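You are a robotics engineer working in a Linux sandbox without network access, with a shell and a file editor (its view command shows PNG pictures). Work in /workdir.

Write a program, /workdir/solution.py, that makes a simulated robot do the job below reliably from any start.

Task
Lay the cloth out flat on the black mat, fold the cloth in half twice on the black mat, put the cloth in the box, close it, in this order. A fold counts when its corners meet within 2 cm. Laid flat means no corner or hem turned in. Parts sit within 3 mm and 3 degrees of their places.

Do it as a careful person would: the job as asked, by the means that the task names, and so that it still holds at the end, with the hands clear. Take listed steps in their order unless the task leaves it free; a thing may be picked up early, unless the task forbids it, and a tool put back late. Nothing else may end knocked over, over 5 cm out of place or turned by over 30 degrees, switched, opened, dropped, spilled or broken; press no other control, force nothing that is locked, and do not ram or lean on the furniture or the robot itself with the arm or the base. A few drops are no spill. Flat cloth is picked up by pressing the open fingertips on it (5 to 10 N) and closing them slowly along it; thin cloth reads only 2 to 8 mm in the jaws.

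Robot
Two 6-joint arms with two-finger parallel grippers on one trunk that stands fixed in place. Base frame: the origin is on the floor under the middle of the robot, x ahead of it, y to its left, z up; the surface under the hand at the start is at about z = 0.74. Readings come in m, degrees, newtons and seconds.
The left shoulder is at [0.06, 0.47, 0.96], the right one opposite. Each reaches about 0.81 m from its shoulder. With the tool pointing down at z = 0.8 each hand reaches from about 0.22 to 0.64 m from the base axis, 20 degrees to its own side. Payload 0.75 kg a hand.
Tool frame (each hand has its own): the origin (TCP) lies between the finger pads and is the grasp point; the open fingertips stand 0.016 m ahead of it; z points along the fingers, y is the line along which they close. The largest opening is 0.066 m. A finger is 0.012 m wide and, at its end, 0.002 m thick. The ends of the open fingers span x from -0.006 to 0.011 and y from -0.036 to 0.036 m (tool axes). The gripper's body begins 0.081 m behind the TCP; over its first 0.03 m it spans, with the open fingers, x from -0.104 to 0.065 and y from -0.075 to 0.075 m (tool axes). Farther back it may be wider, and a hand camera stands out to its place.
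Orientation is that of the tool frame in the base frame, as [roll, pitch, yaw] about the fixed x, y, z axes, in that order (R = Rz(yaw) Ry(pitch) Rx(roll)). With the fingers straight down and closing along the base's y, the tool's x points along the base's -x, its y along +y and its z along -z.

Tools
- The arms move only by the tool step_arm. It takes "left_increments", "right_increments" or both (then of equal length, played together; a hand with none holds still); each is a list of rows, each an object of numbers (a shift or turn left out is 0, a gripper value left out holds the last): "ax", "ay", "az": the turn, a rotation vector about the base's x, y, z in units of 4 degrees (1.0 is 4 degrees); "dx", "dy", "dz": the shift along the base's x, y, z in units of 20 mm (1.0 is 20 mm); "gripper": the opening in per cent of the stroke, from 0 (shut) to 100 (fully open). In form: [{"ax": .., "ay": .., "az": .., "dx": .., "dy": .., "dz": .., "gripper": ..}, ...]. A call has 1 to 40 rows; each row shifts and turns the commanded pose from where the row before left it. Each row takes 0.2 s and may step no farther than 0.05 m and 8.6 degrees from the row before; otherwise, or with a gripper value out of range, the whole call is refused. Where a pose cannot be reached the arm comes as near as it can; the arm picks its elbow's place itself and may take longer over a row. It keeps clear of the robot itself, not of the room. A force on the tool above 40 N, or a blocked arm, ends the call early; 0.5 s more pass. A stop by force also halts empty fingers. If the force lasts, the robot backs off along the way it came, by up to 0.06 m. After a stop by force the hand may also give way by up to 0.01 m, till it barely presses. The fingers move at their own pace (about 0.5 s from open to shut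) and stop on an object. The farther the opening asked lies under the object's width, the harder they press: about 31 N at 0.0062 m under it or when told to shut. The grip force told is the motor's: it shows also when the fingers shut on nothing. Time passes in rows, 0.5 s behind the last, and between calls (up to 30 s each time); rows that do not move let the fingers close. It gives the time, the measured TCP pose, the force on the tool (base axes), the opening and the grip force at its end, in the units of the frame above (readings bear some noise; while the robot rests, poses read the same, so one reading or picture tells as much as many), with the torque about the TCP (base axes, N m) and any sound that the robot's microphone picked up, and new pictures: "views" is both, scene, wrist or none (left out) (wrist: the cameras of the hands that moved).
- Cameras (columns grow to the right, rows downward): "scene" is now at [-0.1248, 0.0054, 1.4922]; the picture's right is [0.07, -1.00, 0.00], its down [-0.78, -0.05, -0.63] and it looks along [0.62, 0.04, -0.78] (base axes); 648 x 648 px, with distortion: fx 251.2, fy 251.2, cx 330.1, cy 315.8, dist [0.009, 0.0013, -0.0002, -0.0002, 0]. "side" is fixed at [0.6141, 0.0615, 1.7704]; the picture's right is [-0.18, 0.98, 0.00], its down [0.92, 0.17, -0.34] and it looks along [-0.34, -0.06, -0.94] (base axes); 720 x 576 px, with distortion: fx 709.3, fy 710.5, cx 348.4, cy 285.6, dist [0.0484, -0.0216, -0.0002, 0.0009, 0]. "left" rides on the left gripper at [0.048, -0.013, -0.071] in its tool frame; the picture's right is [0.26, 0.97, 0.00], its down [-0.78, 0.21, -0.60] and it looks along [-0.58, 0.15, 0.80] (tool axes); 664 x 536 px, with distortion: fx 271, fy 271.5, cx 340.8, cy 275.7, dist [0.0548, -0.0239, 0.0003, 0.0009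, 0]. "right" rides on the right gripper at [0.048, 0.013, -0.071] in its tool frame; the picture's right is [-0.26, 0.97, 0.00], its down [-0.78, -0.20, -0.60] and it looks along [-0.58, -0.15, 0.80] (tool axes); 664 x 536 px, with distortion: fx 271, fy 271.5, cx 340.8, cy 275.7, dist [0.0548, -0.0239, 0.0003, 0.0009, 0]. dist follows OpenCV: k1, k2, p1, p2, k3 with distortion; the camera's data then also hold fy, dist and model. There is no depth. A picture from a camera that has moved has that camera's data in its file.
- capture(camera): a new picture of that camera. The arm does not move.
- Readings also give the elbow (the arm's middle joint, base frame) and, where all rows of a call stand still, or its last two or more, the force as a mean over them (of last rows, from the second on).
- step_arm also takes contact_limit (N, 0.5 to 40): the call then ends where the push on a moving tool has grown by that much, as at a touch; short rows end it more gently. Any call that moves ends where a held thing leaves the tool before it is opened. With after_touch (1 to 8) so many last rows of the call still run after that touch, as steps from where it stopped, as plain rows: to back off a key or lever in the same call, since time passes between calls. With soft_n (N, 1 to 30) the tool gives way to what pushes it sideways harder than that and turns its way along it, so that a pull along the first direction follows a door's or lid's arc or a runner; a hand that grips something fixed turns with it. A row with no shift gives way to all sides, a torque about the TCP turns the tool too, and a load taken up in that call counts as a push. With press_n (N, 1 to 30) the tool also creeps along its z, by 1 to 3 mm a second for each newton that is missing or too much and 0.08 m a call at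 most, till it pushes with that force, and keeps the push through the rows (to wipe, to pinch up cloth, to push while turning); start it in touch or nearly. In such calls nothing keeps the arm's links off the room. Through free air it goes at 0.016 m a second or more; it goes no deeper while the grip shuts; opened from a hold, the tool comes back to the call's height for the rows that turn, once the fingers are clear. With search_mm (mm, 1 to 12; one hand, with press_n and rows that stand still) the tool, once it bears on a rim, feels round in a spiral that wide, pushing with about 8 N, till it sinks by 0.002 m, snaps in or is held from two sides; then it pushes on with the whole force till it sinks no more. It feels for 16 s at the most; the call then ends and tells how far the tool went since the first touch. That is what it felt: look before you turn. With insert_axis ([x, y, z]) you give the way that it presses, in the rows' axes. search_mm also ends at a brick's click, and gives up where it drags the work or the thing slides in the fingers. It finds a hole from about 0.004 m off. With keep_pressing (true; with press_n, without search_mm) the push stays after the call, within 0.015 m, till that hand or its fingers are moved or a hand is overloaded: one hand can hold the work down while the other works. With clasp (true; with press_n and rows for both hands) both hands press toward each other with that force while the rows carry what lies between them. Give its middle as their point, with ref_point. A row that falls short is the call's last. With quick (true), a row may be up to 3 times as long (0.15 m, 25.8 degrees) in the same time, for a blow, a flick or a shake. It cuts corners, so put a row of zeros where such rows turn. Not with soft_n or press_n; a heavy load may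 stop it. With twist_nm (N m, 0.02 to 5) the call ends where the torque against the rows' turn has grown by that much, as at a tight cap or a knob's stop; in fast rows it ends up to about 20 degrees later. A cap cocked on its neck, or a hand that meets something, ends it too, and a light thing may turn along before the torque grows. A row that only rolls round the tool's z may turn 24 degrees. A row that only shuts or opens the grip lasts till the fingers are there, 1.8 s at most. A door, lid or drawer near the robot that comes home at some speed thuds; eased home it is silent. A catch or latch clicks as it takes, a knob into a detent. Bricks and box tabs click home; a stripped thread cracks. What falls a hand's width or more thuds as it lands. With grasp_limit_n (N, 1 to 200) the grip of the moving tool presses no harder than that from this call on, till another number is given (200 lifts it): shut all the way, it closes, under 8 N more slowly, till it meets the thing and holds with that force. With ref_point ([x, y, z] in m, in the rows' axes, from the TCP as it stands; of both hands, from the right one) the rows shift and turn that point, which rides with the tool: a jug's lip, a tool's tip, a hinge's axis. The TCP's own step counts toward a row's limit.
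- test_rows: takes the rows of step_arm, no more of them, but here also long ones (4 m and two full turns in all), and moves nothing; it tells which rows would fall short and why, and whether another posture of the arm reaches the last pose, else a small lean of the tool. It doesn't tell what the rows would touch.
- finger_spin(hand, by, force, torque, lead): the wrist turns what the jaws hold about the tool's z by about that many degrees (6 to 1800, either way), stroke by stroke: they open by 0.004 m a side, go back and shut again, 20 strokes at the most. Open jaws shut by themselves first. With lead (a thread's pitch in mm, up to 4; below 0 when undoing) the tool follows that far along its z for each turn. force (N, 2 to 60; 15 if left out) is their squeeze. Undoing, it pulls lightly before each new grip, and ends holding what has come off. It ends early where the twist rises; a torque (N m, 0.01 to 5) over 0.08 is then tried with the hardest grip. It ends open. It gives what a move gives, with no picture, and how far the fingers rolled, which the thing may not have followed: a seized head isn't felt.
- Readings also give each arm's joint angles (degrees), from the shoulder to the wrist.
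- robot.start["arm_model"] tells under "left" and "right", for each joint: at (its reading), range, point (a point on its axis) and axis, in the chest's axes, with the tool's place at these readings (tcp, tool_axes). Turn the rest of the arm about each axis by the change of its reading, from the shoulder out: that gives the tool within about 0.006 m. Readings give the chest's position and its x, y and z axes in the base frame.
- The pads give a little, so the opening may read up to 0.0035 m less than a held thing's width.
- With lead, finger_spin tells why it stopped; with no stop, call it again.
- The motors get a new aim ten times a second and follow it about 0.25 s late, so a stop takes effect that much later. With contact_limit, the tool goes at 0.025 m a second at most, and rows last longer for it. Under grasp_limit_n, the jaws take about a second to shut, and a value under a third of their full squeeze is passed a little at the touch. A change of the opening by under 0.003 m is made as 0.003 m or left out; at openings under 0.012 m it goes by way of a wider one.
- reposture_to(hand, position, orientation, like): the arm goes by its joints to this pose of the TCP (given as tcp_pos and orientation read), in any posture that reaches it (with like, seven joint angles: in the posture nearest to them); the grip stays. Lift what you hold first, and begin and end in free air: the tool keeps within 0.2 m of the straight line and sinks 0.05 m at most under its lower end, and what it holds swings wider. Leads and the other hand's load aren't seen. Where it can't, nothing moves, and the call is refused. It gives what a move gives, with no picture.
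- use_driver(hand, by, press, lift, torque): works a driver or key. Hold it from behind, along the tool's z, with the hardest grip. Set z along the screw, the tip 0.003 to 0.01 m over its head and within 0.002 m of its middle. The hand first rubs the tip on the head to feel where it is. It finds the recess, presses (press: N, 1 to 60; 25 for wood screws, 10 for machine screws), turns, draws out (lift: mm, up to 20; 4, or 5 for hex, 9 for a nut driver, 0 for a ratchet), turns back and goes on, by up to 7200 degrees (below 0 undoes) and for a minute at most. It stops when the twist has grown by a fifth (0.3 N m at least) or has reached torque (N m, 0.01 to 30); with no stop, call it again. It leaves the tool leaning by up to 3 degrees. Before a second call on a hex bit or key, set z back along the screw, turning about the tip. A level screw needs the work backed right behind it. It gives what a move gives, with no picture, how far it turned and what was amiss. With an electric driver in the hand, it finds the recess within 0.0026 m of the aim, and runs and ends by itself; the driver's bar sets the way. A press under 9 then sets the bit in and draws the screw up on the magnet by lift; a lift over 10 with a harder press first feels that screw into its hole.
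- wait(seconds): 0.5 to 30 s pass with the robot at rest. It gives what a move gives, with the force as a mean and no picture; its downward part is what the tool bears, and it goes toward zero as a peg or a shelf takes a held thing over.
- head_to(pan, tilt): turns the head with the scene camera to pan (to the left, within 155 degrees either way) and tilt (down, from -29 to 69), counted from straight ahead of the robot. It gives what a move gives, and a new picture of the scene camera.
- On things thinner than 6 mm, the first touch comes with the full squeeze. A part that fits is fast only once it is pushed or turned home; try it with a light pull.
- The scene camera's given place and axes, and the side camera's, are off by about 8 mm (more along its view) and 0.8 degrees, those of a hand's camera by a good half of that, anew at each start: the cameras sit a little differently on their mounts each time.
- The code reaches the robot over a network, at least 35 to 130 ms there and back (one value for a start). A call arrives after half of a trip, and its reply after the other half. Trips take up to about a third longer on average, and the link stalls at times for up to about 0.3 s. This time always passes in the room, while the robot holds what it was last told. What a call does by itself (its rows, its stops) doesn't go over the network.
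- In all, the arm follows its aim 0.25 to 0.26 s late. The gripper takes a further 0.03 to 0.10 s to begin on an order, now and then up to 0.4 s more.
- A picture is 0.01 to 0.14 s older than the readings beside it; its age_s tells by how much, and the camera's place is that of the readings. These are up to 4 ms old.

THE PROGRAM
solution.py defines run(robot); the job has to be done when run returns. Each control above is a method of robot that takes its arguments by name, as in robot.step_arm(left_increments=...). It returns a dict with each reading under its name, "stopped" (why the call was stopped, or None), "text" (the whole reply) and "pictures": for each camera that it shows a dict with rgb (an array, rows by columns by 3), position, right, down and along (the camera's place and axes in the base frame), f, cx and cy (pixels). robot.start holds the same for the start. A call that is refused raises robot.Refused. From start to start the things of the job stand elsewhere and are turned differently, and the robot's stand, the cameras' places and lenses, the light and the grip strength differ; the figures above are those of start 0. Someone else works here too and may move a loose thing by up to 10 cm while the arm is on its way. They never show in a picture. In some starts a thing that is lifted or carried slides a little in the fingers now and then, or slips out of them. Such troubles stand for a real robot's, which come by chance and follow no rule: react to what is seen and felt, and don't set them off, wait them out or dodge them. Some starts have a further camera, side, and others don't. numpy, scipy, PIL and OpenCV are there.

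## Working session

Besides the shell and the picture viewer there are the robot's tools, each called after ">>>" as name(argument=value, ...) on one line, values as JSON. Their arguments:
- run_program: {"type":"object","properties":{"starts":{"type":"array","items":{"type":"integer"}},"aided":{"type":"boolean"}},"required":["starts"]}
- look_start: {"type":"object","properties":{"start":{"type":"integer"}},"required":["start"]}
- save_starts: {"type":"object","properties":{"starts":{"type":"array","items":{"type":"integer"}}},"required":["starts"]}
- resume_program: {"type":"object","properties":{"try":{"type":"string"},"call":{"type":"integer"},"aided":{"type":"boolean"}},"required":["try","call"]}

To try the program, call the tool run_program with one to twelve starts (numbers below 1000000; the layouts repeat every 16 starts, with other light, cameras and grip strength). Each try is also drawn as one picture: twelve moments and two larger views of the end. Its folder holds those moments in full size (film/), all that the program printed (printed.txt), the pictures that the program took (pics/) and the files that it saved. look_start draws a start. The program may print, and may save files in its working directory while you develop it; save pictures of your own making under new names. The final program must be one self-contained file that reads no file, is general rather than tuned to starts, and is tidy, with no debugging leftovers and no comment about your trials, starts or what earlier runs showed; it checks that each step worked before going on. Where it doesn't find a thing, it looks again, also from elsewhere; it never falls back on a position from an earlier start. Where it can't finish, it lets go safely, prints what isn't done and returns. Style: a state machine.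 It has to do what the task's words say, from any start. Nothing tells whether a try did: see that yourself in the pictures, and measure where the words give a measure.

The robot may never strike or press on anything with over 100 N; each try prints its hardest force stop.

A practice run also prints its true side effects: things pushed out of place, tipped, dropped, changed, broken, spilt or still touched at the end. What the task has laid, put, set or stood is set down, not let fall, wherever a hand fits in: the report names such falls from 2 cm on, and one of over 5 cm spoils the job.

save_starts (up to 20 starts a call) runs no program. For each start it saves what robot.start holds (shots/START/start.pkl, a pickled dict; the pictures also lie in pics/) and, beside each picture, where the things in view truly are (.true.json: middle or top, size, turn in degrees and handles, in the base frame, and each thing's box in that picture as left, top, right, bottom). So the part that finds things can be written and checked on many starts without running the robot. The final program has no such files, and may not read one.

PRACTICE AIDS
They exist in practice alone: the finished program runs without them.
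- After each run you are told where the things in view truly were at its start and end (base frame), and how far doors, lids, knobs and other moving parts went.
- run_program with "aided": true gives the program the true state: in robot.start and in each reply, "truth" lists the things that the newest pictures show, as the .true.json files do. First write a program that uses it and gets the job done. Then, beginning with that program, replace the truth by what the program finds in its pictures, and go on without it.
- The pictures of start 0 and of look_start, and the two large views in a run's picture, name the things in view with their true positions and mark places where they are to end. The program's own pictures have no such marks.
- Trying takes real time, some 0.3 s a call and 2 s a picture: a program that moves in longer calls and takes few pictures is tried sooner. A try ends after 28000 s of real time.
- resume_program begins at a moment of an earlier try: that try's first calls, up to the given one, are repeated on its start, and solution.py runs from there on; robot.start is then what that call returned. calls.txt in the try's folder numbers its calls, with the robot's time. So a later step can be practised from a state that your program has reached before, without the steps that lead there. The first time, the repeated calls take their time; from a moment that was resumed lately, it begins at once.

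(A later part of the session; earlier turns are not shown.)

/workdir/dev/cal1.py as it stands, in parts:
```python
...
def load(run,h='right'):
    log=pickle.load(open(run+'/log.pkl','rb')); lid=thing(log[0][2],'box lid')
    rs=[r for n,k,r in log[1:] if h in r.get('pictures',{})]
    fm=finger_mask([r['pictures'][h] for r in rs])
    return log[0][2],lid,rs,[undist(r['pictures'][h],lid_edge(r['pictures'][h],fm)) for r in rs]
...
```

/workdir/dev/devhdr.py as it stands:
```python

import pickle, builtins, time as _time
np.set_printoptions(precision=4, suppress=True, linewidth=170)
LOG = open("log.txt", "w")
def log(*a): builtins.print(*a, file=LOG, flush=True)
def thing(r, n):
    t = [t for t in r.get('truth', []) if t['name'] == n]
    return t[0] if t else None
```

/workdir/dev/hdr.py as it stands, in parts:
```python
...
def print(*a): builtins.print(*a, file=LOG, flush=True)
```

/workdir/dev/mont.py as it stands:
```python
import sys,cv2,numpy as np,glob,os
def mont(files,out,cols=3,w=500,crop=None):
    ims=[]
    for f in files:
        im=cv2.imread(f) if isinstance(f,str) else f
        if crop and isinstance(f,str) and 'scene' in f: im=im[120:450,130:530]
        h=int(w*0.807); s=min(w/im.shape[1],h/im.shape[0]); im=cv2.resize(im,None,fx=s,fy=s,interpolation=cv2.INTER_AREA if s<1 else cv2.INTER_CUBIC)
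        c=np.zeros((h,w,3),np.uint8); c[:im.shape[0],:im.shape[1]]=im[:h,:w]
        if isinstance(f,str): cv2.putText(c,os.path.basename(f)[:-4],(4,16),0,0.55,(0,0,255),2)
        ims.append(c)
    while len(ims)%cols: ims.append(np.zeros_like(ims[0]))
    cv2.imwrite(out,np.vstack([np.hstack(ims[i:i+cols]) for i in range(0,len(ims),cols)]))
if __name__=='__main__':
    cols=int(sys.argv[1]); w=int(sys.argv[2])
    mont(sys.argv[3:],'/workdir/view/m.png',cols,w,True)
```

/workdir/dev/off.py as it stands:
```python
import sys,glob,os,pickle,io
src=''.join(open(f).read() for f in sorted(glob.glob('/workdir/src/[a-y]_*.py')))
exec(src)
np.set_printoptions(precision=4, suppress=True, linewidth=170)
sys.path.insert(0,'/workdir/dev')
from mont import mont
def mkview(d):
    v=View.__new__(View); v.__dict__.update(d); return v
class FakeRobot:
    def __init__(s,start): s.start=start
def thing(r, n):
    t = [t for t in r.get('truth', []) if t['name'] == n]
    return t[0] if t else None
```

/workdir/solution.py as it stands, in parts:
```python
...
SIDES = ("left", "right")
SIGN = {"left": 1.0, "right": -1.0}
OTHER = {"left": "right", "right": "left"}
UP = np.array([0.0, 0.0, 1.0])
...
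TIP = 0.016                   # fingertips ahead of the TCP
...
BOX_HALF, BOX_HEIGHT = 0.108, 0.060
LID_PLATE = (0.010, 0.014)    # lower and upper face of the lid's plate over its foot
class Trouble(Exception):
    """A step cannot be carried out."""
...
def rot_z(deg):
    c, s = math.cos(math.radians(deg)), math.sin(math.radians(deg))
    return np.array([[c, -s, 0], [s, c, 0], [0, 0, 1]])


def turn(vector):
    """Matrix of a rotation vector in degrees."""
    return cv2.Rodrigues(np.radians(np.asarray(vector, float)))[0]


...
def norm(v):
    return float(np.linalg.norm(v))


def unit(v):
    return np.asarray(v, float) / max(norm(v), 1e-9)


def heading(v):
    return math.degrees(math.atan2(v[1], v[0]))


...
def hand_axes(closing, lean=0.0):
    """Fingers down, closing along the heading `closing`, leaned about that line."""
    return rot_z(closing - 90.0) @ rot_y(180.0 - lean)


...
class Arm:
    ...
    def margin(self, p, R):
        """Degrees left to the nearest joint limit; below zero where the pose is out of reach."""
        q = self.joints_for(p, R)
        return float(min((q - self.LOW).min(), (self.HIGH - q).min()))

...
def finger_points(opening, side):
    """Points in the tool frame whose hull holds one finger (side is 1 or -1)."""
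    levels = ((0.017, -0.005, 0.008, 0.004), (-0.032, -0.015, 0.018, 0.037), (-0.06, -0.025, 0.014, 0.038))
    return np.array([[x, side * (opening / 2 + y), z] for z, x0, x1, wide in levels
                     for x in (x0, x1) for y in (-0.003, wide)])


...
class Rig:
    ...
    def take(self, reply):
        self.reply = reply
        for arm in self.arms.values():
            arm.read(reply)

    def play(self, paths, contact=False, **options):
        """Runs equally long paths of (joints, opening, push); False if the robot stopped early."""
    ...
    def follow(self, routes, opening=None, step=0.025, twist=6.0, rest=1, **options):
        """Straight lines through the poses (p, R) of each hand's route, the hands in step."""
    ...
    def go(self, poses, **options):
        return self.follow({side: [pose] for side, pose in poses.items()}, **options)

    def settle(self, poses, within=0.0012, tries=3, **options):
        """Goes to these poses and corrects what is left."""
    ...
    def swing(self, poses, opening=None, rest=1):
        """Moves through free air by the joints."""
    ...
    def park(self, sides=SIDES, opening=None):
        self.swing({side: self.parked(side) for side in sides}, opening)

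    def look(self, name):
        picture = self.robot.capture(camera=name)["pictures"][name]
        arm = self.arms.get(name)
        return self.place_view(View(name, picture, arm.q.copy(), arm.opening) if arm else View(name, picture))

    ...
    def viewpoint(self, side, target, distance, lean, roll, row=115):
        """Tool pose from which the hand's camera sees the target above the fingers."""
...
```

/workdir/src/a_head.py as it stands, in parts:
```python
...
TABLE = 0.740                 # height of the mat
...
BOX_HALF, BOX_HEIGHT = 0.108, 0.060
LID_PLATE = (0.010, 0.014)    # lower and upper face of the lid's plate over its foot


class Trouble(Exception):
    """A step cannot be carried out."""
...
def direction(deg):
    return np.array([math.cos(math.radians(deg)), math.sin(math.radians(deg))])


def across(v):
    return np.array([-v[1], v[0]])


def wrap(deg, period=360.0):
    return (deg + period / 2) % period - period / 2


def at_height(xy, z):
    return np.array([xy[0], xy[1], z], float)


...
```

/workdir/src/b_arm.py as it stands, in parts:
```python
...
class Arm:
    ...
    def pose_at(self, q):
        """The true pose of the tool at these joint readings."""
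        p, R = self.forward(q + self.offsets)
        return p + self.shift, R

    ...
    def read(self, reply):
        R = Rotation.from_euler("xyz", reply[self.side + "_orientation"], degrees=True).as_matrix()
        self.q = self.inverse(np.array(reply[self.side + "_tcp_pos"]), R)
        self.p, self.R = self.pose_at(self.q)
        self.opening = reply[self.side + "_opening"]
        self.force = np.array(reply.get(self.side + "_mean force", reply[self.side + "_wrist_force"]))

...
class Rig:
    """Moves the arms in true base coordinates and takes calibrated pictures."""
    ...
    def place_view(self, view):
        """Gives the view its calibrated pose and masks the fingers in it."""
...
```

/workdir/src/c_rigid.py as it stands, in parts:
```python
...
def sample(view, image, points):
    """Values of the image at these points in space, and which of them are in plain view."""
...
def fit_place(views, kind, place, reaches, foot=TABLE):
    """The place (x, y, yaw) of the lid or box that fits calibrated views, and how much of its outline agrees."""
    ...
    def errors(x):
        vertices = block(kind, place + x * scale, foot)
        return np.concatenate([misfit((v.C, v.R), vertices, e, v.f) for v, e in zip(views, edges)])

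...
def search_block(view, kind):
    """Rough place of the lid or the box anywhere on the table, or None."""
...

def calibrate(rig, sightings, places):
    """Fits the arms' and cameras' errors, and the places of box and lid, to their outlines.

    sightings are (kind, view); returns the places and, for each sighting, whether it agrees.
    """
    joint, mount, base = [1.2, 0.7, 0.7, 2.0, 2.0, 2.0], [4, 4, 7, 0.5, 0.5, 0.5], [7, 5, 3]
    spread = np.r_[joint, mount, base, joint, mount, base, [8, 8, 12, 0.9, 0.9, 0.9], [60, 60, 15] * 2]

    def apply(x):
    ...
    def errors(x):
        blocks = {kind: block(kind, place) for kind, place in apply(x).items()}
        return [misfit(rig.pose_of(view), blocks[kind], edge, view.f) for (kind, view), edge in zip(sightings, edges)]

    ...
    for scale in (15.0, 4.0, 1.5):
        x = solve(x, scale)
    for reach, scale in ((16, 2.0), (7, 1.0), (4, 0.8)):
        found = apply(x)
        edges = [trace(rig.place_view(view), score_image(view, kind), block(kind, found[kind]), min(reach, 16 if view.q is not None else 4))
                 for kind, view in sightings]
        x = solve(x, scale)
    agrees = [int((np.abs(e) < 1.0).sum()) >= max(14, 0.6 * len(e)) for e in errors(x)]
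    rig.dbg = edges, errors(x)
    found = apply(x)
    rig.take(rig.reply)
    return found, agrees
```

View /workdir/start0/pics/000_side.png

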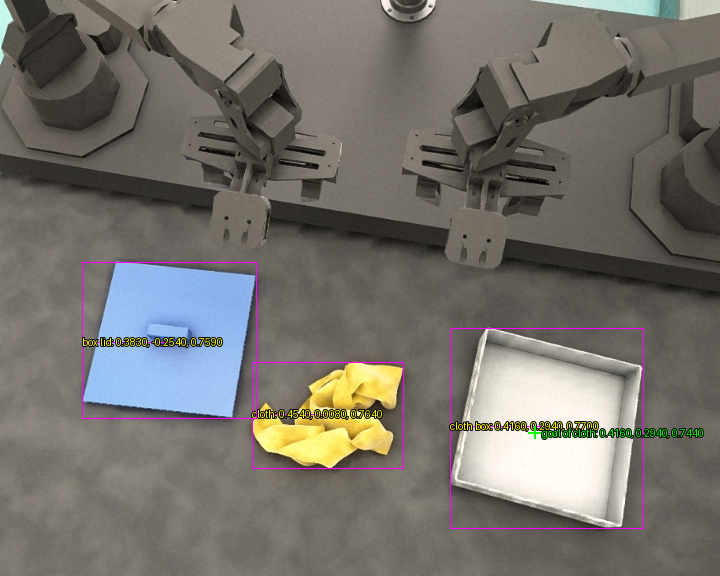

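```bash
cd /workdir && cat dev/t_cal.py; python3 - <<'E'
import re
s=open('src/c_rigid.py').read()
s=s.replace("    rig.dbg = edges, errors(x)\n","")
s=s.replace('''def calibrate(rig''','''def handle_heading(views, place, foot=TABLE):
    """Heading of the lid's handle: its top is lighter than what lies close around it."""
    lengthwise = np.r_[-0.026:-0.0139:7j, 0.014:0.026:7j]
    contrasts = []
    for yaw in (place[2], place[2] + 90.0):
        u, v = direction(yaw), across(direction(yaw))
        total = 0.0
        for view in views:
            light = np.log(view.rgb.mean(2) + 4.0)
            lines = [sample(view, light, [at_height(place[:2] + a * u + b * v, foot + LID_HEIGHT) for a in lengthwise])
                     for b in (-0.013, -0.004, 0.004, 0.013)]
            seen = np.all([line[1] for line in lines], axis=0)
            total += ((lines[1][0] + lines[2][0] - lines[0][0] - lines[3][0]) * seen).sum()
        contrasts.append(total)
    return place[2] + 90.0 * int(np.argmax(contrasts))


def calibrate(rig''')
open('src/c_rigid.py','w').write(s)
s=open('src/a_head.py').read()
s=s.replace("LID_PLATE = (0.010, 0.014)    # lower and upper face of the lid's plate over its foot\n","LID_PLATE = (0.010, 0.014)    # lower and upper face of the lid's plate over its foot\nLID_HEIGHT = 0.039            # top of its handle\nCLOTH = 0.30                  # side of the cloth\n")
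open('src/a_head.py','w').write(s)
E
cat > dev/t_handle.py <<'E'
exec(open('/workdir/dev/off.py').read())
for run in sys.argv[1:]:
    d=pickle.load(open(run+'/views.pkl','rb'))
    rig=Rig(FakeRobot(d['start']))
    views=[(k,mkview(v)) for k,v in d['views']]
    scene=views[0][1]
    places={k:fit_place([scene],k,search_block(scene,k),(8,4))[0] for k in ('lid','box')}
    s=[('lid',scene),('box',scene)]+views[1:]
    found,agrees=calibrate(rig,s,places)
    t=thing(d['start'],'box lid')
    near=[rig.place_view(v) for k,v in views[1:] if k=='lid' and v.name=='right']
    print(run,found,t['yaw'],sum(agrees),len(agrees),[round(wrap(handle_heading([v],found['lid'])-t['yaw'],180)) for v in near])
E
python3 dev/t_handle.py runs/009_* runs/008_*
```

```text
exec(open('/workdir/dev/off.py').read())
import time
for run in sys.argv[1:]:
    D=pickle.load(open(run+'/views.pkl','rb')); rig=Rig(FakeRobot(D['start'])); t0=time.time()
    V=[]
    for k,d in D['views']:
        v=mkview(d); v.given_pose=getattr(v,'given_pose',(v.C,v.R)); v.free=np.ones_like(v.free); V.append((k,rig.place_view(v)))
    sc=V[0][1]; places={k:fit_place([sc],k,search_block(sc,k),(8,4))[0] for k in ('lid','box')}
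    T={k:np.r_[thing(D['start'],n)['centre'][:2],thing(D['start'],n)['yaw']] for k,n in (('lid','box lid'),('box','cloth box'))}
    er=lambda P:{k:np.r_[(P[k]-T[k])[:2]*1000,wrap((P[k]-T[k])[2],90)].round(1) for k in P}
    print(run,'scene',er(places))
    S=[(k,sc) for k in places]+V[1:]
    P,ok=calibrate(rig,S,places); print(np.array([np.sqrt(np.mean(np.minimum(e**2,4))) for e in rig.dbg[1]]).round(2),np.array(ok)*1); print(er(P),'t %.1f'%(time.time()-t0),'scene',rig.scene_error.round(1))
    S=[(k,v,e) for (k,v),e in zip(S,rig.dbg[0])]
    for s,q in D['touches']:
        a=rig.arms[s]; p,R=a.pose_at(q)
        tips=p+np.array([[x,y,0.016] for x in(-0.006,0.006) for y in (-0.02,0.02)])@R.T
        print('  ',s,a.offsets.round(1),((a.mount[0]-a.given_mount[0])@a.given_mount[1]*1000).round(1),(a.shift*1000).round(1),'touch z %.4f read %.4f tips'%(p[2],a.forward(q)[0][2]),tips[:,2].min().round(4))
ims=[]
for k,v,e in S[2:14:2]+S[3:4]+S[14:]:
    rig.place_view(v); im=v.rgb[...,::-1].copy()
    cv2.drawContours(im,cv2.findContours((~v.free).astype(np.uint8),cv2.RETR_EXTERNAL,cv2.CHAIN_APPROX_NONE)[0],-1,(0,255,0),1)
    for u in v.project(v.C+np.c_[e[:,:2],np.ones(len(e))]@v.R.T): cv2.circle(im,tuple(u.round().astype(int)),2,(0,0,255),-1)
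    a=rig.arms[v.name]; p,R=a.pose_at(v.q); cv2.circle(im,tuple(v.project(p+R[:,2]*TIP)[0].round().astype(int)),3,(0,255,255),-1)
    ims.append(im)
mont(ims[:12],'/workdir/view/m.png',4,400)

ims=[]
for k,v,e in [x for x in S if x[0]=='lid' and x[1].name=='right'][:6]:
    g=np.stack(np.meshgrid(np.linspace(-.05,.05,400),np.linspace(-.04,.04,320)),-1).reshape(-1,2); u=direction(P['lid'][2])
    pts=np.c_[P['lid'][:2]+g[:,:1]*u+g[:,1:]*across(u),np.full(len(g),0.779)]
    im=sample(v,v.rgb,pts)[0].reshape(320,400,3)[...,::-1].astype(np.float32); im=np.clip((im-im.mean((0,1)))*3+128,0,255).astype(np.uint8).copy()
    for t in range(0,400,40): cv2.line(im,(t,0),(t,8),(0,0,255),1); cv2.line(im,(0,t),(8,t),(0,0,255),1)
    ims.append(im)
mont(ims,'/workdir/view/m.png',3,400)
runs/009_start13 {'lid': array([ 0.6395, -0.2766, 10.9922]), 'box': array([ 0.5251,  0.269 , 13.0739])} 101.0 63 66 [0, 0, 0, 0, 0, 0, 0, 0, 0, 0, 0, 0, 0, 0, 0, 0, 0, 0, 0, 0, 0, 0]
runs/009_start20 {'lid': array([ 0.4543, -0.3288, 24.7832]), 'box': array([ 0.4568,  0.3939, 12.6493])} 24.0 66 66 [1, 1, 1, 1, 1, 1, 1, 1, 1, 1, 1, 1, 1, 1, 1, 1, 1, 1, 1, 1, 1, 1]
runs/009_start22 {'lid': array([ 0.4825, -0.3227,  8.8382]), 'box': array([ 0.4001,  0.2831, 45.692 ])} -82.0 66 66 [1, 1, 1, 1, 1, 1, 1, 1, 1, 1, 1, 1, 1, 1, 1, 1, 1, 1, 1, 1, 1, 1]
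runs/009_start8 {'lid': array([ 0.4826, -0.3119, 30.9085]), 'box': array([ 0.4632,  0.3782, 10.9925])} 31.0 66 66 [0, 0, 0, 0, 0, 0, 0, 0, 0, 0, 0, 0, 0, 0, 0, 0, 0, 0, 0, 0, 0, 0]Traceback (most recent call last):
  File "/workdir/dev/t_handle.py", line 9, in <module>
    found,agrees=calibrate(rig,s,places)
                 ~~~~~~~~~^^^^^^^^^^^^^^
  File "<string>", line 578, in calibrate
  File "<string>", line 365, in place_view
  File "<string>", line 361, in pose_of
AttributeError: 'View' object has no attribute 'given_pose'
```

```bash
cd /workdir && cat > src/d_room.py <<'E'

# ---------------------------------------------------------------- room for the hands

def hand_outline():
    """Points on the gripper's body and camera, in the tool frame."""
    body = [(x, y, z) for x in np.linspace(-0.104, 0.065, 7) for y in np.linspace(-0.075, 0.075, 6) for z in (-0.081, -0.111)]
    camera = [(x, y, -0.066) for x in (0.03, 0.065) for y in (-0.03, 0.0, 0.03)]
    wrist = [(x, y, z) for x in (-0.04, 0.04) for y in (-0.04, 0.04) for z in (-0.16, -0.21)]
    return np.array(body + camera + wrist)


class Room:
    """What stands round the cloth, and hand poses that keep clear of it."""
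    HAND = hand_outline()
    FIXTURES = (((-0.33, 0.0, 0.0), (0.5, 2.0), 0.835),      # the robot's own stand
                ((1.32, 0.0, 0.0), (0.5, 2.0), 2.0),         # the wall behind the table
                ((0.5, 1.10, 0.0), (2.0, 0.5), 2.0),         # the wall at its left
                ((0.85, 0.55, 0.0), (0.21, 0.22), 0.89))     # what is stored in their corner

    def __init__(self, rig):
        self.rig = rig
        self.places = {}

    def obstacles(self, without=()):
        solids = list(self.FIXTURES)
        if "box" in self.places and "box" not in without:
            solids.append((self.places["box"], (BOX_HALF, BOX_HALF), TABLE + BOX_HEIGHT))
        if "lid" in self.places and "lid" not in without:
            solids.append((self.places["lid"], (BOX_HALF, BOX_HALF), TABLE + LID_PLATE[1]))
            solids.append((self.places["lid"], (0.03, 0.009), TABLE + LID_HEIGHT))
        return solids

    def gaps(self, points, without=()):
        """Distance of each point from the nearest obstacle; below zero inside it."""
        gaps = []
        for place, half, top in self.obstacles(without):
            u = direction(place[2])
            d = points[:, :2] - np.asarray(place[:2])
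            out = np.c_[np.abs(d @ u) - half[0], np.abs(d @ across(u)) - half[1], points[:, 2] - top]
            gaps.append(np.linalg.norm(np.maximum(out, 0), axis=1) + np.minimum(out.max(1), 0))
        return np.min(gaps, axis=0)

    def floor_gaps(self, points, without=()):
        """The same for points (x, y) on the mat."""
        points = np.asarray(points, float).reshape(-1, 2)
        return self.gaps(np.c_[points, np.full(len(points), TABLE - 1.0)], without)

    def clearance(self, p, R, opening=0.0, without=()):
        body = p + self.HAND @ R.T
        fingers = p + np.vstack([finger_points(opening, 1), finger_points(opening, -1)]) @ R.T
        return min(self.gaps(np.vstack([body, fingers]), without).min(), body[:, 2].min() - TABLE)

    def pose(self, side, tip, closing, opening=0.0, level=True, without=(), least=0.0):
        """The most upright pose with the fingertips at `tip`, or None.

        With `level` the hand leans only about its closing line, so that both fingers meet the mat.
        """
        arm = self.rig.arms[side]
        outward = unit((tip - arm.shoulder)[:2])
        for lean in np.arange(least, 46.0 if level else 76.0, 3.0):
            if level:
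                choices = [hand_axes(closing, lean * s) for s in (1, -1)]
                choices.sort(key=lambda R: -R[:2, 2] @ outward)
            else:
                choices = [turn(at_height(-across(outward) * lean, 0.0)) @ hand_axes(closing)]
            for R in choices:
                p = tip - R @ [0.002, 0.0, TIP] + UP * 0.008 * math.sin(math.radians(lean))
                if arm.margin(p, R) > 2.5 and self.clearance(p, R, opening, without) > 0.006:
                    return p, R
        return None

    def natural(self, side, point, closing):
        """Of the two headings along a closing line, the one that turns the wrist less."""
        ahead = heading(np.asarray(point)[:2] - self.rig.arms[side].shoulder[:2]) + 90.0
        return ahead + wrap(closing - ahead, 180.0)


def lean_of(pose):
    return math.degrees(math.acos(min(1.0, -pose[1][2, 2])))


def raised(pose, height):
    return pose[0] + UP * height, pose[1]


def tip_of(pose):
    return pose[0] + pose[1] @ [0.002, 0.0, TIP]

E
cat > dev/common.py <<'E'

def survey(rig, room):
    rig.park(opening=0.0)
    rig.take(rig.robot.head_to(pan=0, tilt=45))
    scene = rig.look('scene')
    places = {k: fit_place([scene], k, search_block(scene, k), (8, 4))[0] for k in ('lid', 'box')}
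    S = [(k, scene) for k in places]
    c = {k: at_height(p, 0.76) for k, p in places.items()}
    near = {'left': 'box', 'right': 'lid'}
    for d, lean, roll in ((0.42, 35, 0), (0.34, 20, 65), (0.30, -8, 40), (0.36, 5, -20), (0.33, 20, -70), (0.27, 10, 0)):
        poses = {}
        for s in SIDES:
            for l in range(lean, 60, 4):
                poses[s] = rig.viewpoint(s, c[near[s]], d, l, roll * SIGN[s])
                if rig.arms[s].margin(*poses[s]) > 2: break
        rig.swing(poses, rest=2)
        S += [(near[s], rig.look(s)) for s in SIDES]
    for s in SIDES:
        rig.park()
        for d, roll in ((0.36, 0), (0.32, 50), (0.32, -50)):
            for l in range(0, 70, 3):
                pose = rig.viewpoint(s, c[near[OTHER[s]]], d, l, roll)
                if rig.arms[s].margin(*pose) > 2: break
            else: continue
            rig.swing({s: pose}, rest=2)
            S.append((near[OTHER[s]], rig.look(s)))
    rig.park()
    found, agrees = calibrate(rig, S, places)
    found['lid'][2] = handle_heading([rig.place_view(v) for k, v in S if k == 'lid' and v.name == 'right'], found['lid'])
    room.places = found
    log('survey', found, np.array(agrees) * 1)

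def state_of(rig, room):
    return dict(arms={s: (a.offsets, a.mount, a.shift, a.given_mount, a.slack) for s, a in rig.arms.items()}, scene=rig.scene_error, places=room.places)

def restore(robot, st, start):
    robot.start = dict(start, **{k: v for k, v in robot.start.items() if k != 'pictures'})

def move_lid(rig, room, side, goal):
    lid = room.places['lid']
    closing = room.natural(side, lid, lid[2] + 90)
    grip = room.pose(side, at_height(lid, TABLE + 0.019), closing, 0.05, without=('lid',))
    log('lid grip', grip and lean_of(grip))
    rig.swing({side: raised(grip, 0.10)}, opening=0.05)
    rig.go({side: raised(grip, 0.03)}); rig.settle({side: grip})
    a = rig.arms[side]
    rig.play({side: [(a.goal, 0.008, 0.0)] * 5})
    log('lid held', a.opening, rig.reply[side + '_grip_force'])
    twist = wrap(goal[2] - lid[2], 90)
    Z = rot_z(twist)
    put = (at_height(goal, 0) + Z @ (grip[0] - at_height(lid, 0)), Z @ grip[1])
    log('put margin', a.margin(*put))
    rig.follow({side: [raised(grip, 0.035), raised(put, 0.035)]}, step=0.02)
    log('carried', a.opening, (a.p - put[0]) * 1000)
    rig.go({side: put}, step=0.008)
    log('put', a.opening, (a.p - put[0]) * 1000, a.force)
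    rig.play({side: [(a.goal, 0.05, 0.0)] * 4})
    rig.go({side: raised(put, 0.1)})
    room.places['lid'] = np.r_[goal[:2], lid[2] + twist]

def touch_down(rig, poses, force=7.0):
    rig.settle({s: raised(p, 0.012) for s, p in poses.items()}, within=0.002, tries=2)
    rig.go({s: raised(p, -0.001) for s, p in poses.items()}, step=0.005, contact=True)
    for _ in range(4):
        z = {s: rig.arms[s].p[2] for s in poses}
        for s in poses: rig.arms[s].goal = rig.arms[s].q.copy()
        rig.play({s: [(rig.arms[s].goal, None, force)] * 2 for s in poses}, contact=True)
        dz = {s: z[s] - rig.arms[s].p[2] for s in poses}
        log('  touch', {s: (round(dz[s] * 1000, 1), ((rig.arms[s].p - poses[s][0]) * 1000).round(1), rig.arms[s].force) for s in poses})
        if max(dz.values()) < 0.0012: break

def pinch(rig, poses, opening, force=7.0, rows=10):
    rig.go({s: raised(p, 0.05) for s, p in poses.items()}, opening=opening)
    touch_down(rig, poses, force)
    rig.play({s: [(rig.arms[s].goal, o, force) for o in np.r_[np.linspace(opening, 0, rows + 1)[1:], 0, 0]] for s in poses}, contact=True)
    log('  pinched', {s: (rig.arms[s].opening, rig.reply[s + '_grip_force'], ((rig.arms[s].p - poses[s][0]) * 1000).round(1)) for s in poses})

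def release(rig, sides, opening=0.04, up=0.08):
    rig.play({s: [(rig.arms[s].goal, o, 0.0) for o in np.r_[np.linspace(0.008, opening, 4), opening]] for s in sides})
    rig.go({s: raised(rig.arms[s].pose_at(rig.arms[s].goal), up) for s in sides}, step=0.015)

def cloth_truth(rig, cam='side'):
    r = rig.robot.capture(camera=cam); t = thing(r, 'cloth')
    log('truth t=%.0f' % r.get('time', -1), t and (t['own_corners'], t['lies_open'], t['top_z']))
    return t

def carry(rig, room, routes, closing, **k):
    R = {}
    for s, pts in routes.items():
        R[s] = []
        for p in pts:
            pose = room.pose(s, np.asarray(p, float), closing[s], level=False)
            if pose is None: log('NO POSE', s, p); raise Trouble('pose')
            R[s].append(pose)
    ok = rig.follow(R, **k)
    log('  carried', ok, {s: (tip_of((rig.arms[s].p, rig.arms[s].R)).round(3), rig.arms[s].opening, round(lean_of(R[s][-1]))) for s in routes}, rig.stopped or '')
    return ok
E
cat > dev/e8.py <<'E'
def run(robot):
    rig = Rig(robot); room = Room(rig)
    survey(rig, room)
    move_lid(rig, room, 'right', np.array([0.36, -0.46, 0.0]))
    rig.park()
    pickle.dump(state_of(rig, room), open('state.pkl', 'wb'))
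    log('CALLS mark', rig.reply['time'])
    t = cloth_truth(rig); rig.look('scene')
    oc = np.array(t['own_corners']); cen = np.array(t['centre'][:2])
    # corner 0, lift, lay down by dragging toward -y
    c = oc[0, :2]; inward = unit(cen - c); g = c + inward * 0.025
    s = 'left'; cl = room.natural(s, g, heading(inward))
    pose = room.pose(s, at_height(g, TABLE), cl, 0.05)
    if pose is None: print('no pose'); return
    rig.swing({s: raised(pose, 0.12)}, opening=0.05); rig.look(s)
    pinch(rig, {s: pose}, 0.05); rig.look(s)
    carry(rig, room, {s: [at_height(g, 0.85), [0.42, -0.02, 1.19]]}, {s: cl}, step=0.02)
    rig.take(robot.wait(seconds=1)); cloth_truth(rig); rig.look('scene')
    v = rig.viewpoint('right', np.array([0.42, -0.02, 0.93]), 0.35, 70, 0)
    log(rig.arms['right'].margin(*v))
    rig.swing({'right': v}); rig.look('right'); cloth_truth(rig)
    carry(rig, room, {s: [[0.50, -0.08, 1.17], [0.40, -0.02, 0.98], [0.28, 0.06, 0.78], [0.27, 0.07, 0.745]]}, {s: cl}, step=0.02)
    release(rig, [s]); rig.look(s); rig.park(); cloth_truth(rig); rig.look('scene')
E
cat > dev/mk.sh <<'E'
#!/bin/bash
cd /workdir; cat src/[a-y]_*.py dev/devhdr.py dev/common.py "$@" > solution.py; python3 -m py_compile solution.py && echo built
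E
chmod +x dev/mk.sh; dev/mk.sh dev/e8.py
```

```text
built
```

>>> run_program(starts=[0,8,13,20], aided=true)

```text
start 0: the program ran to its end; ended at 121 s after 69 calls; force stops 0; side effects: none; picture: runs/010_start0/film.png
truly, at the start (base frame, m): cloth middle [0.454, 0.008, 0.764], its own corners [[0.368, 0.081, 0.741], [0.45, -0.004, 0.741], [0.454, -0.095, 0.751], [0.493, 0.087, 0.741]], 21% lying open; box top [0.416, 0.294, 0.744], turned -4.0 degrees; cloth box middle [0.416, 0.294, 0.77], turned -4.0 degrees; box lid middle [0.383, -0.254, 0.759], turned 94.0 degrees
truly, at the end (base frame, m): cloth middle [0.354, -0.012, 0.757], its own corners [[0.265, 0.08, 0.741], [0.32, 0.051, 0.748], [0.468, -0.067, 0.743], [0.456, -0.012, 0.758]], 23% lying open; black mat top [0.483, 0.03, 0.74], turned -90.0 degrees; box top [0.416, 0.294, 0.744], turned -4.0 degrees; cloth box middle [0.416, 0.294, 0.77], turned -4.0 degrees; box lid middle [0.36, -0.458, 0.759], turned 89.0 degrees

start 8: the program ran to its end; ended at 122 s after 69 calls; force stops 0; side effects: none; picture: runs/010_start8/film.png
truly, at the start (base frame, m): cloth middle [0.515, 0.004, 0.765], its own corners [[0.417, 0.065, 0.741], [0.496, -0.016, 0.741], [0.524, -0.073, 0.741], [0.528, 0.066, 0.741]], 20% lying open; black mat top [0.533, -0.02, 0.74], turned -90.0 degrees; box top [0.467, 0.376, 0.744], turned -169.0 degrees; cloth box middle [0.467, 0.376, 0.77], turned -169.0 degrees; box lid middle [0.484, -0.312, 0.759], turned 31.0 degrees
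truly, at the end (base frame, m): cloth middle [0.363, -0.016, 0.756], its own corners [[0.247, 0.056, 0.752], [0.325, 0.011, 0.743], [0.491, -0.143, 0.741], [0.452, -0.046, 0.764]], 27% lying open; black mat top [0.533, -0.02, 0.74], turned -90.0 degrees; box top [0.467, 0.376, 0.744], turned -169.0 degrees; cloth box middle [0.467, 0.376, 0.77], turned -169.0 degrees; box lid middle [0.361, -0.461, 0.759], turned 0.0 degrees

start 13: the program crashed; ended at 53 s after 36 calls; force stops 0; side effects: none; picture: runs/010_start13/film.png
truly, at the start (base frame, m): cloth middle [0.499, -0.037, 0.764], its own corners [[0.409, 0.034, 0.741], [0.478, -0.05, 0.741], [0.505, -0.149, 0.741], [0.538, 0.042, 0.741]], 21% lying open; black mat top [0.533, -0.02, 0.74], turned -90.0 degrees; box top [0.517, 0.269, 0.744], turned -167.0 degrees; cloth box middle [0.517, 0.269, 0.77], turned -167.0 degrees; box lid middle [0.633, -0.274, 0.759], turned 101.0 degrees
truly, at the end (base frame, m): cloth middle [0.499, -0.037, 0.764], its own corners [[0.409, 0.034, 0.741], [0.478, -0.05, 0.741], [0.505, -0.149, 0.741], [0.538, 0.042, 0.741]], 21% lying open; black mat top [0.533, -0.02, 0.74], turned -90.0 degrees; box top [0.517, 0.269, 0.744], turned -167.0 degrees; cloth box middle [0.517, 0.269, 0.77], turned -167.0 degrees; box lid middle [0.633, -0.274, 0.759], turned 101.0 degrees
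Traceback (most recent call last):
  File "solution.py", line 788, in run
    move_lid(rig, room, 'right', np.array([0.36, -0.46, 0.0]))
    ~~~~~~~~^^^^^^^^^^^^^^^^^^^^^^^^^^^^^^^^^^^^^^^^^^^^^^^^^^
  File "solution.py", line 731, in move_lid
    rig.swing({side: raised(grip, 0.10)}, opening=0.05)
                     ~~~~~~^^^^^^^^^^^^
  File "solution.py", line 674, in raised
    return pose[0] + UP * height, pose[1]
           ~~~~^^^
TypeError: 'NoneType' object is not subscriptable

start 20: the program ran to its end; ended at 120 s after 69 calls; force stops 0; side effects: none; picture: runs/010_start20/film.png
truly, at the start (base frame, m): cloth middle [0.455, -0.025, 0.768], its own corners [[0.396, 0.062, 0.741], [0.44, -0.027, 0.741], [0.417, -0.121, 0.741], [0.533, 0.057, 0.75]], 18% lying open; black mat top [0.483, 0.03, 0.74], turned -90.0 degrees; box top [0.463, 0.39, 0.744], turned -78.0 degrees; cloth box middle [0.463, 0.39, 0.77], turned -78.0 degrees; box lid middle [0.455, -0.33, 0.759], turned 24.0 degrees
truly, at the end (base frame, m): cloth middle [0.346, -0.002, 0.754], its own corners [[0.251, 0.093, 0.741], [0.384, 0.062, 0.741], [0.405, -0.053, 0.743], [0.427, -0.001, 0.741]], 27% lying open; black mat top [0.483, 0.03, 0.74], turned -90.0 degrees; box top [0.463, 0.39, 0.744], turned -78.0 degrees; cloth box middle [0.463, 0.39, 0.77], turned -78.0 degrees; box lid middle [0.36, -0.461, 0.759], turned -1.0 degrees; swabs carton middle [0.723, 0.483, 0.845], turned -92.0 degrees
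```

```bash
cd /workdir; cat runs/010_start8/log.txt; tail -12 runs/010_start0/log.txt; ls runs/010_start8/pics | grep png | tail -12; python3 dev/mont.py 4 480 $(ls runs/010_start8/pics/*.png | tail -12)
```

```text
survey {'lid': array([ 0.4814, -0.3114, 30.7158]), 'box': array([ 0.4615,  0.3787, 10.7748])} [1 1 1 1 1 1 1 1 1 1 1 1 1 1 1 1 1 1 1 1]
lid grip 0.0
lid held 0.0175 21.0
put margin 19.740754998312184
carried 0.0175 [-0.6557 -0.9548 36.2087]
put 0.0175 [-1.4369 -0.349  -0.9545] [2.1 0.5 1. ]
CALLS mark 75.4
truth t=-1 ([[0.417, 0.065, 0.741], [0.496, -0.016, 0.741], [0.524, -0.073, 0.741], [0.528, 0.066, 0.741]], 0.2, 0.819)
  touch {'left': (np.float64(0.5), array([ 2.7, -1. ,  6. ]), array([-8.7,  8.3,  9.9]))}
  pinched {'left': (0.0059, 7.5, array([ 5.4, -0.3,  4.2]))}
  carried True {'left': (array([ 0.42 , -0.018,  1.193]), 0.0046, 45)} 
truth t=-1 ([[0.41, -0.034, 1.194], [0.381, -0.017, 0.999], [0.406, -0.1, 0.857], [0.498, -0.028, 0.982]], 0.1, 1.215)
-77.80539818304203
truth t=-1 ([[0.41, -0.035, 1.193], [0.379, -0.021, 0.998], [0.421, -0.098, 0.855], [0.495, -0.033, 0.98]], 0.1, 1.214)
  carried True {'left': (array([0.271, 0.069, 0.748]), 0.0053, 0)} 
truth t=-1 ([[0.247, 0.056, 0.752], [0.325, 0.011, 0.743], [0.491, -0.143, 0.741], [0.452, -0.046, 0.764]], 0.27, 0.802)
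carried 0.0175 [-2.185   0.3056 33.0623]
put 0.0175 [-0.2304  0.7011  0.9654] [1.1 1.7 4. ]
CALLS mark 77.7
truth t=-1 ([[0.368, 0.081, 0.741], [0.45, -0.004, 0.741], [0.454, -0.095, 0.751], [0.493, 0.087, 0.741]], 0.21, 0.809)
  touch {'left': (np.float64(0.5), array([ 1.4, -1. ,  5.1]), array([ 2.7, -2.2, 17.6]))}
  pinched {'left': (0.0042, 31.2, array([ 1. , -0.9,  4.5]))}
  carried True {'left': (array([ 0.42 , -0.018,  1.192]), 0.0039, 45)} 
truth t=-1 ([[0.436, -0.021, 1.163], [0.372, 0.0, 1.01], [0.422, -0.039, 0.843], [0.456, 0.024, 1.008]], 0.09, 1.213)
-86.74981229219438
truth t=-1 ([[0.436, -0.021, 1.163], [0.374, -0.001, 1.01], [0.423, -0.04, 0.843], [0.456, 0.023, 1.008]], 0.09, 1.213)
  carried True {'left': (array([0.272, 0.068, 0.751]), 0.004, 0)} 
truth t=-1 ([[0.265, 0.08, 0.741], [0.32, 0.051, 0.748], [0.468, -0.067, 0.743], [0.456, -0.012, 0.758]], 0.23, 0.793)
042_right.png
056_side.png
057_scene.png
059_left.png
067_left.png
071_side.png
072_scene.png
075_right.png
076_side.png
081_left.png
084_side.png
085_scene.png
```

View /workdir/view/m.png

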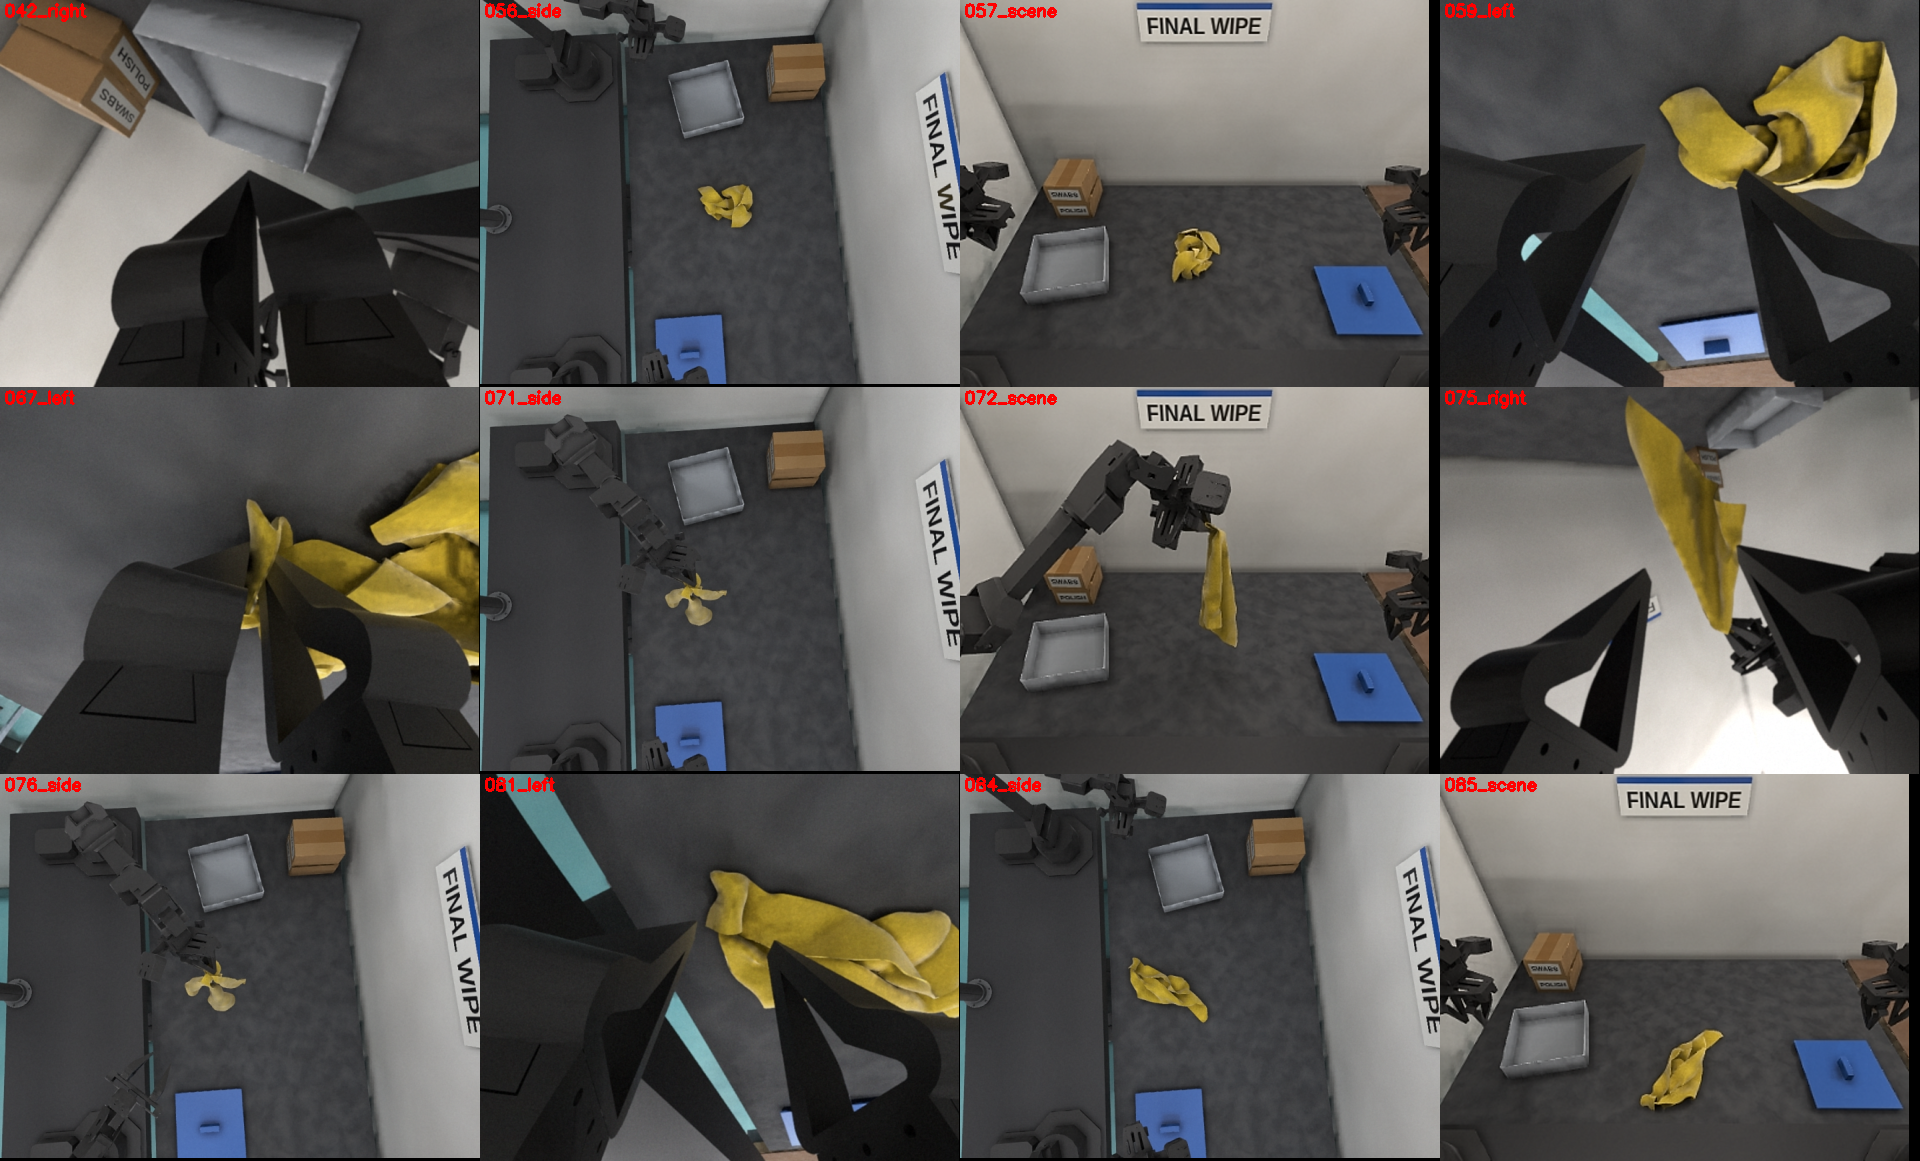

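```bash
cd /workdir && python3 - <<'E'
import cv2,glob,numpy as np
out=[]
for r in ('0','8','20'):
    f=sorted(glob.glob(f'runs/010_start{r}/pics/*.png'))
    row=[]
    im=cv2.imread(f[-3]); row.append(cv2.resize(im[:300,264:],(600,450),interpolation=cv2.INTER_CUBIC))
    for g in (f[-2],f[-1]):
        im=cv2.imread(g); m=(im[...,2].astype(int)-im[...,0]>70)&(im[...,1]>0.75*im[...,2])
        ys,xs=np.nonzero(m); cx,cy=int(np.median(xs)),int(np.median(ys)); h=90 if 'side' in g else 60
        row.append(cv2.resize(im[max(0,cy-h):cy+h,max(0,cx-h*4//3):cx+h*4//3],(600,450),interpolation=cv2.INTER_CUBIC))
    out.append(np.hstack(row))
cv2.imwrite('view/m.png',np.vstack(out))
E
```

```text
(no output)
```

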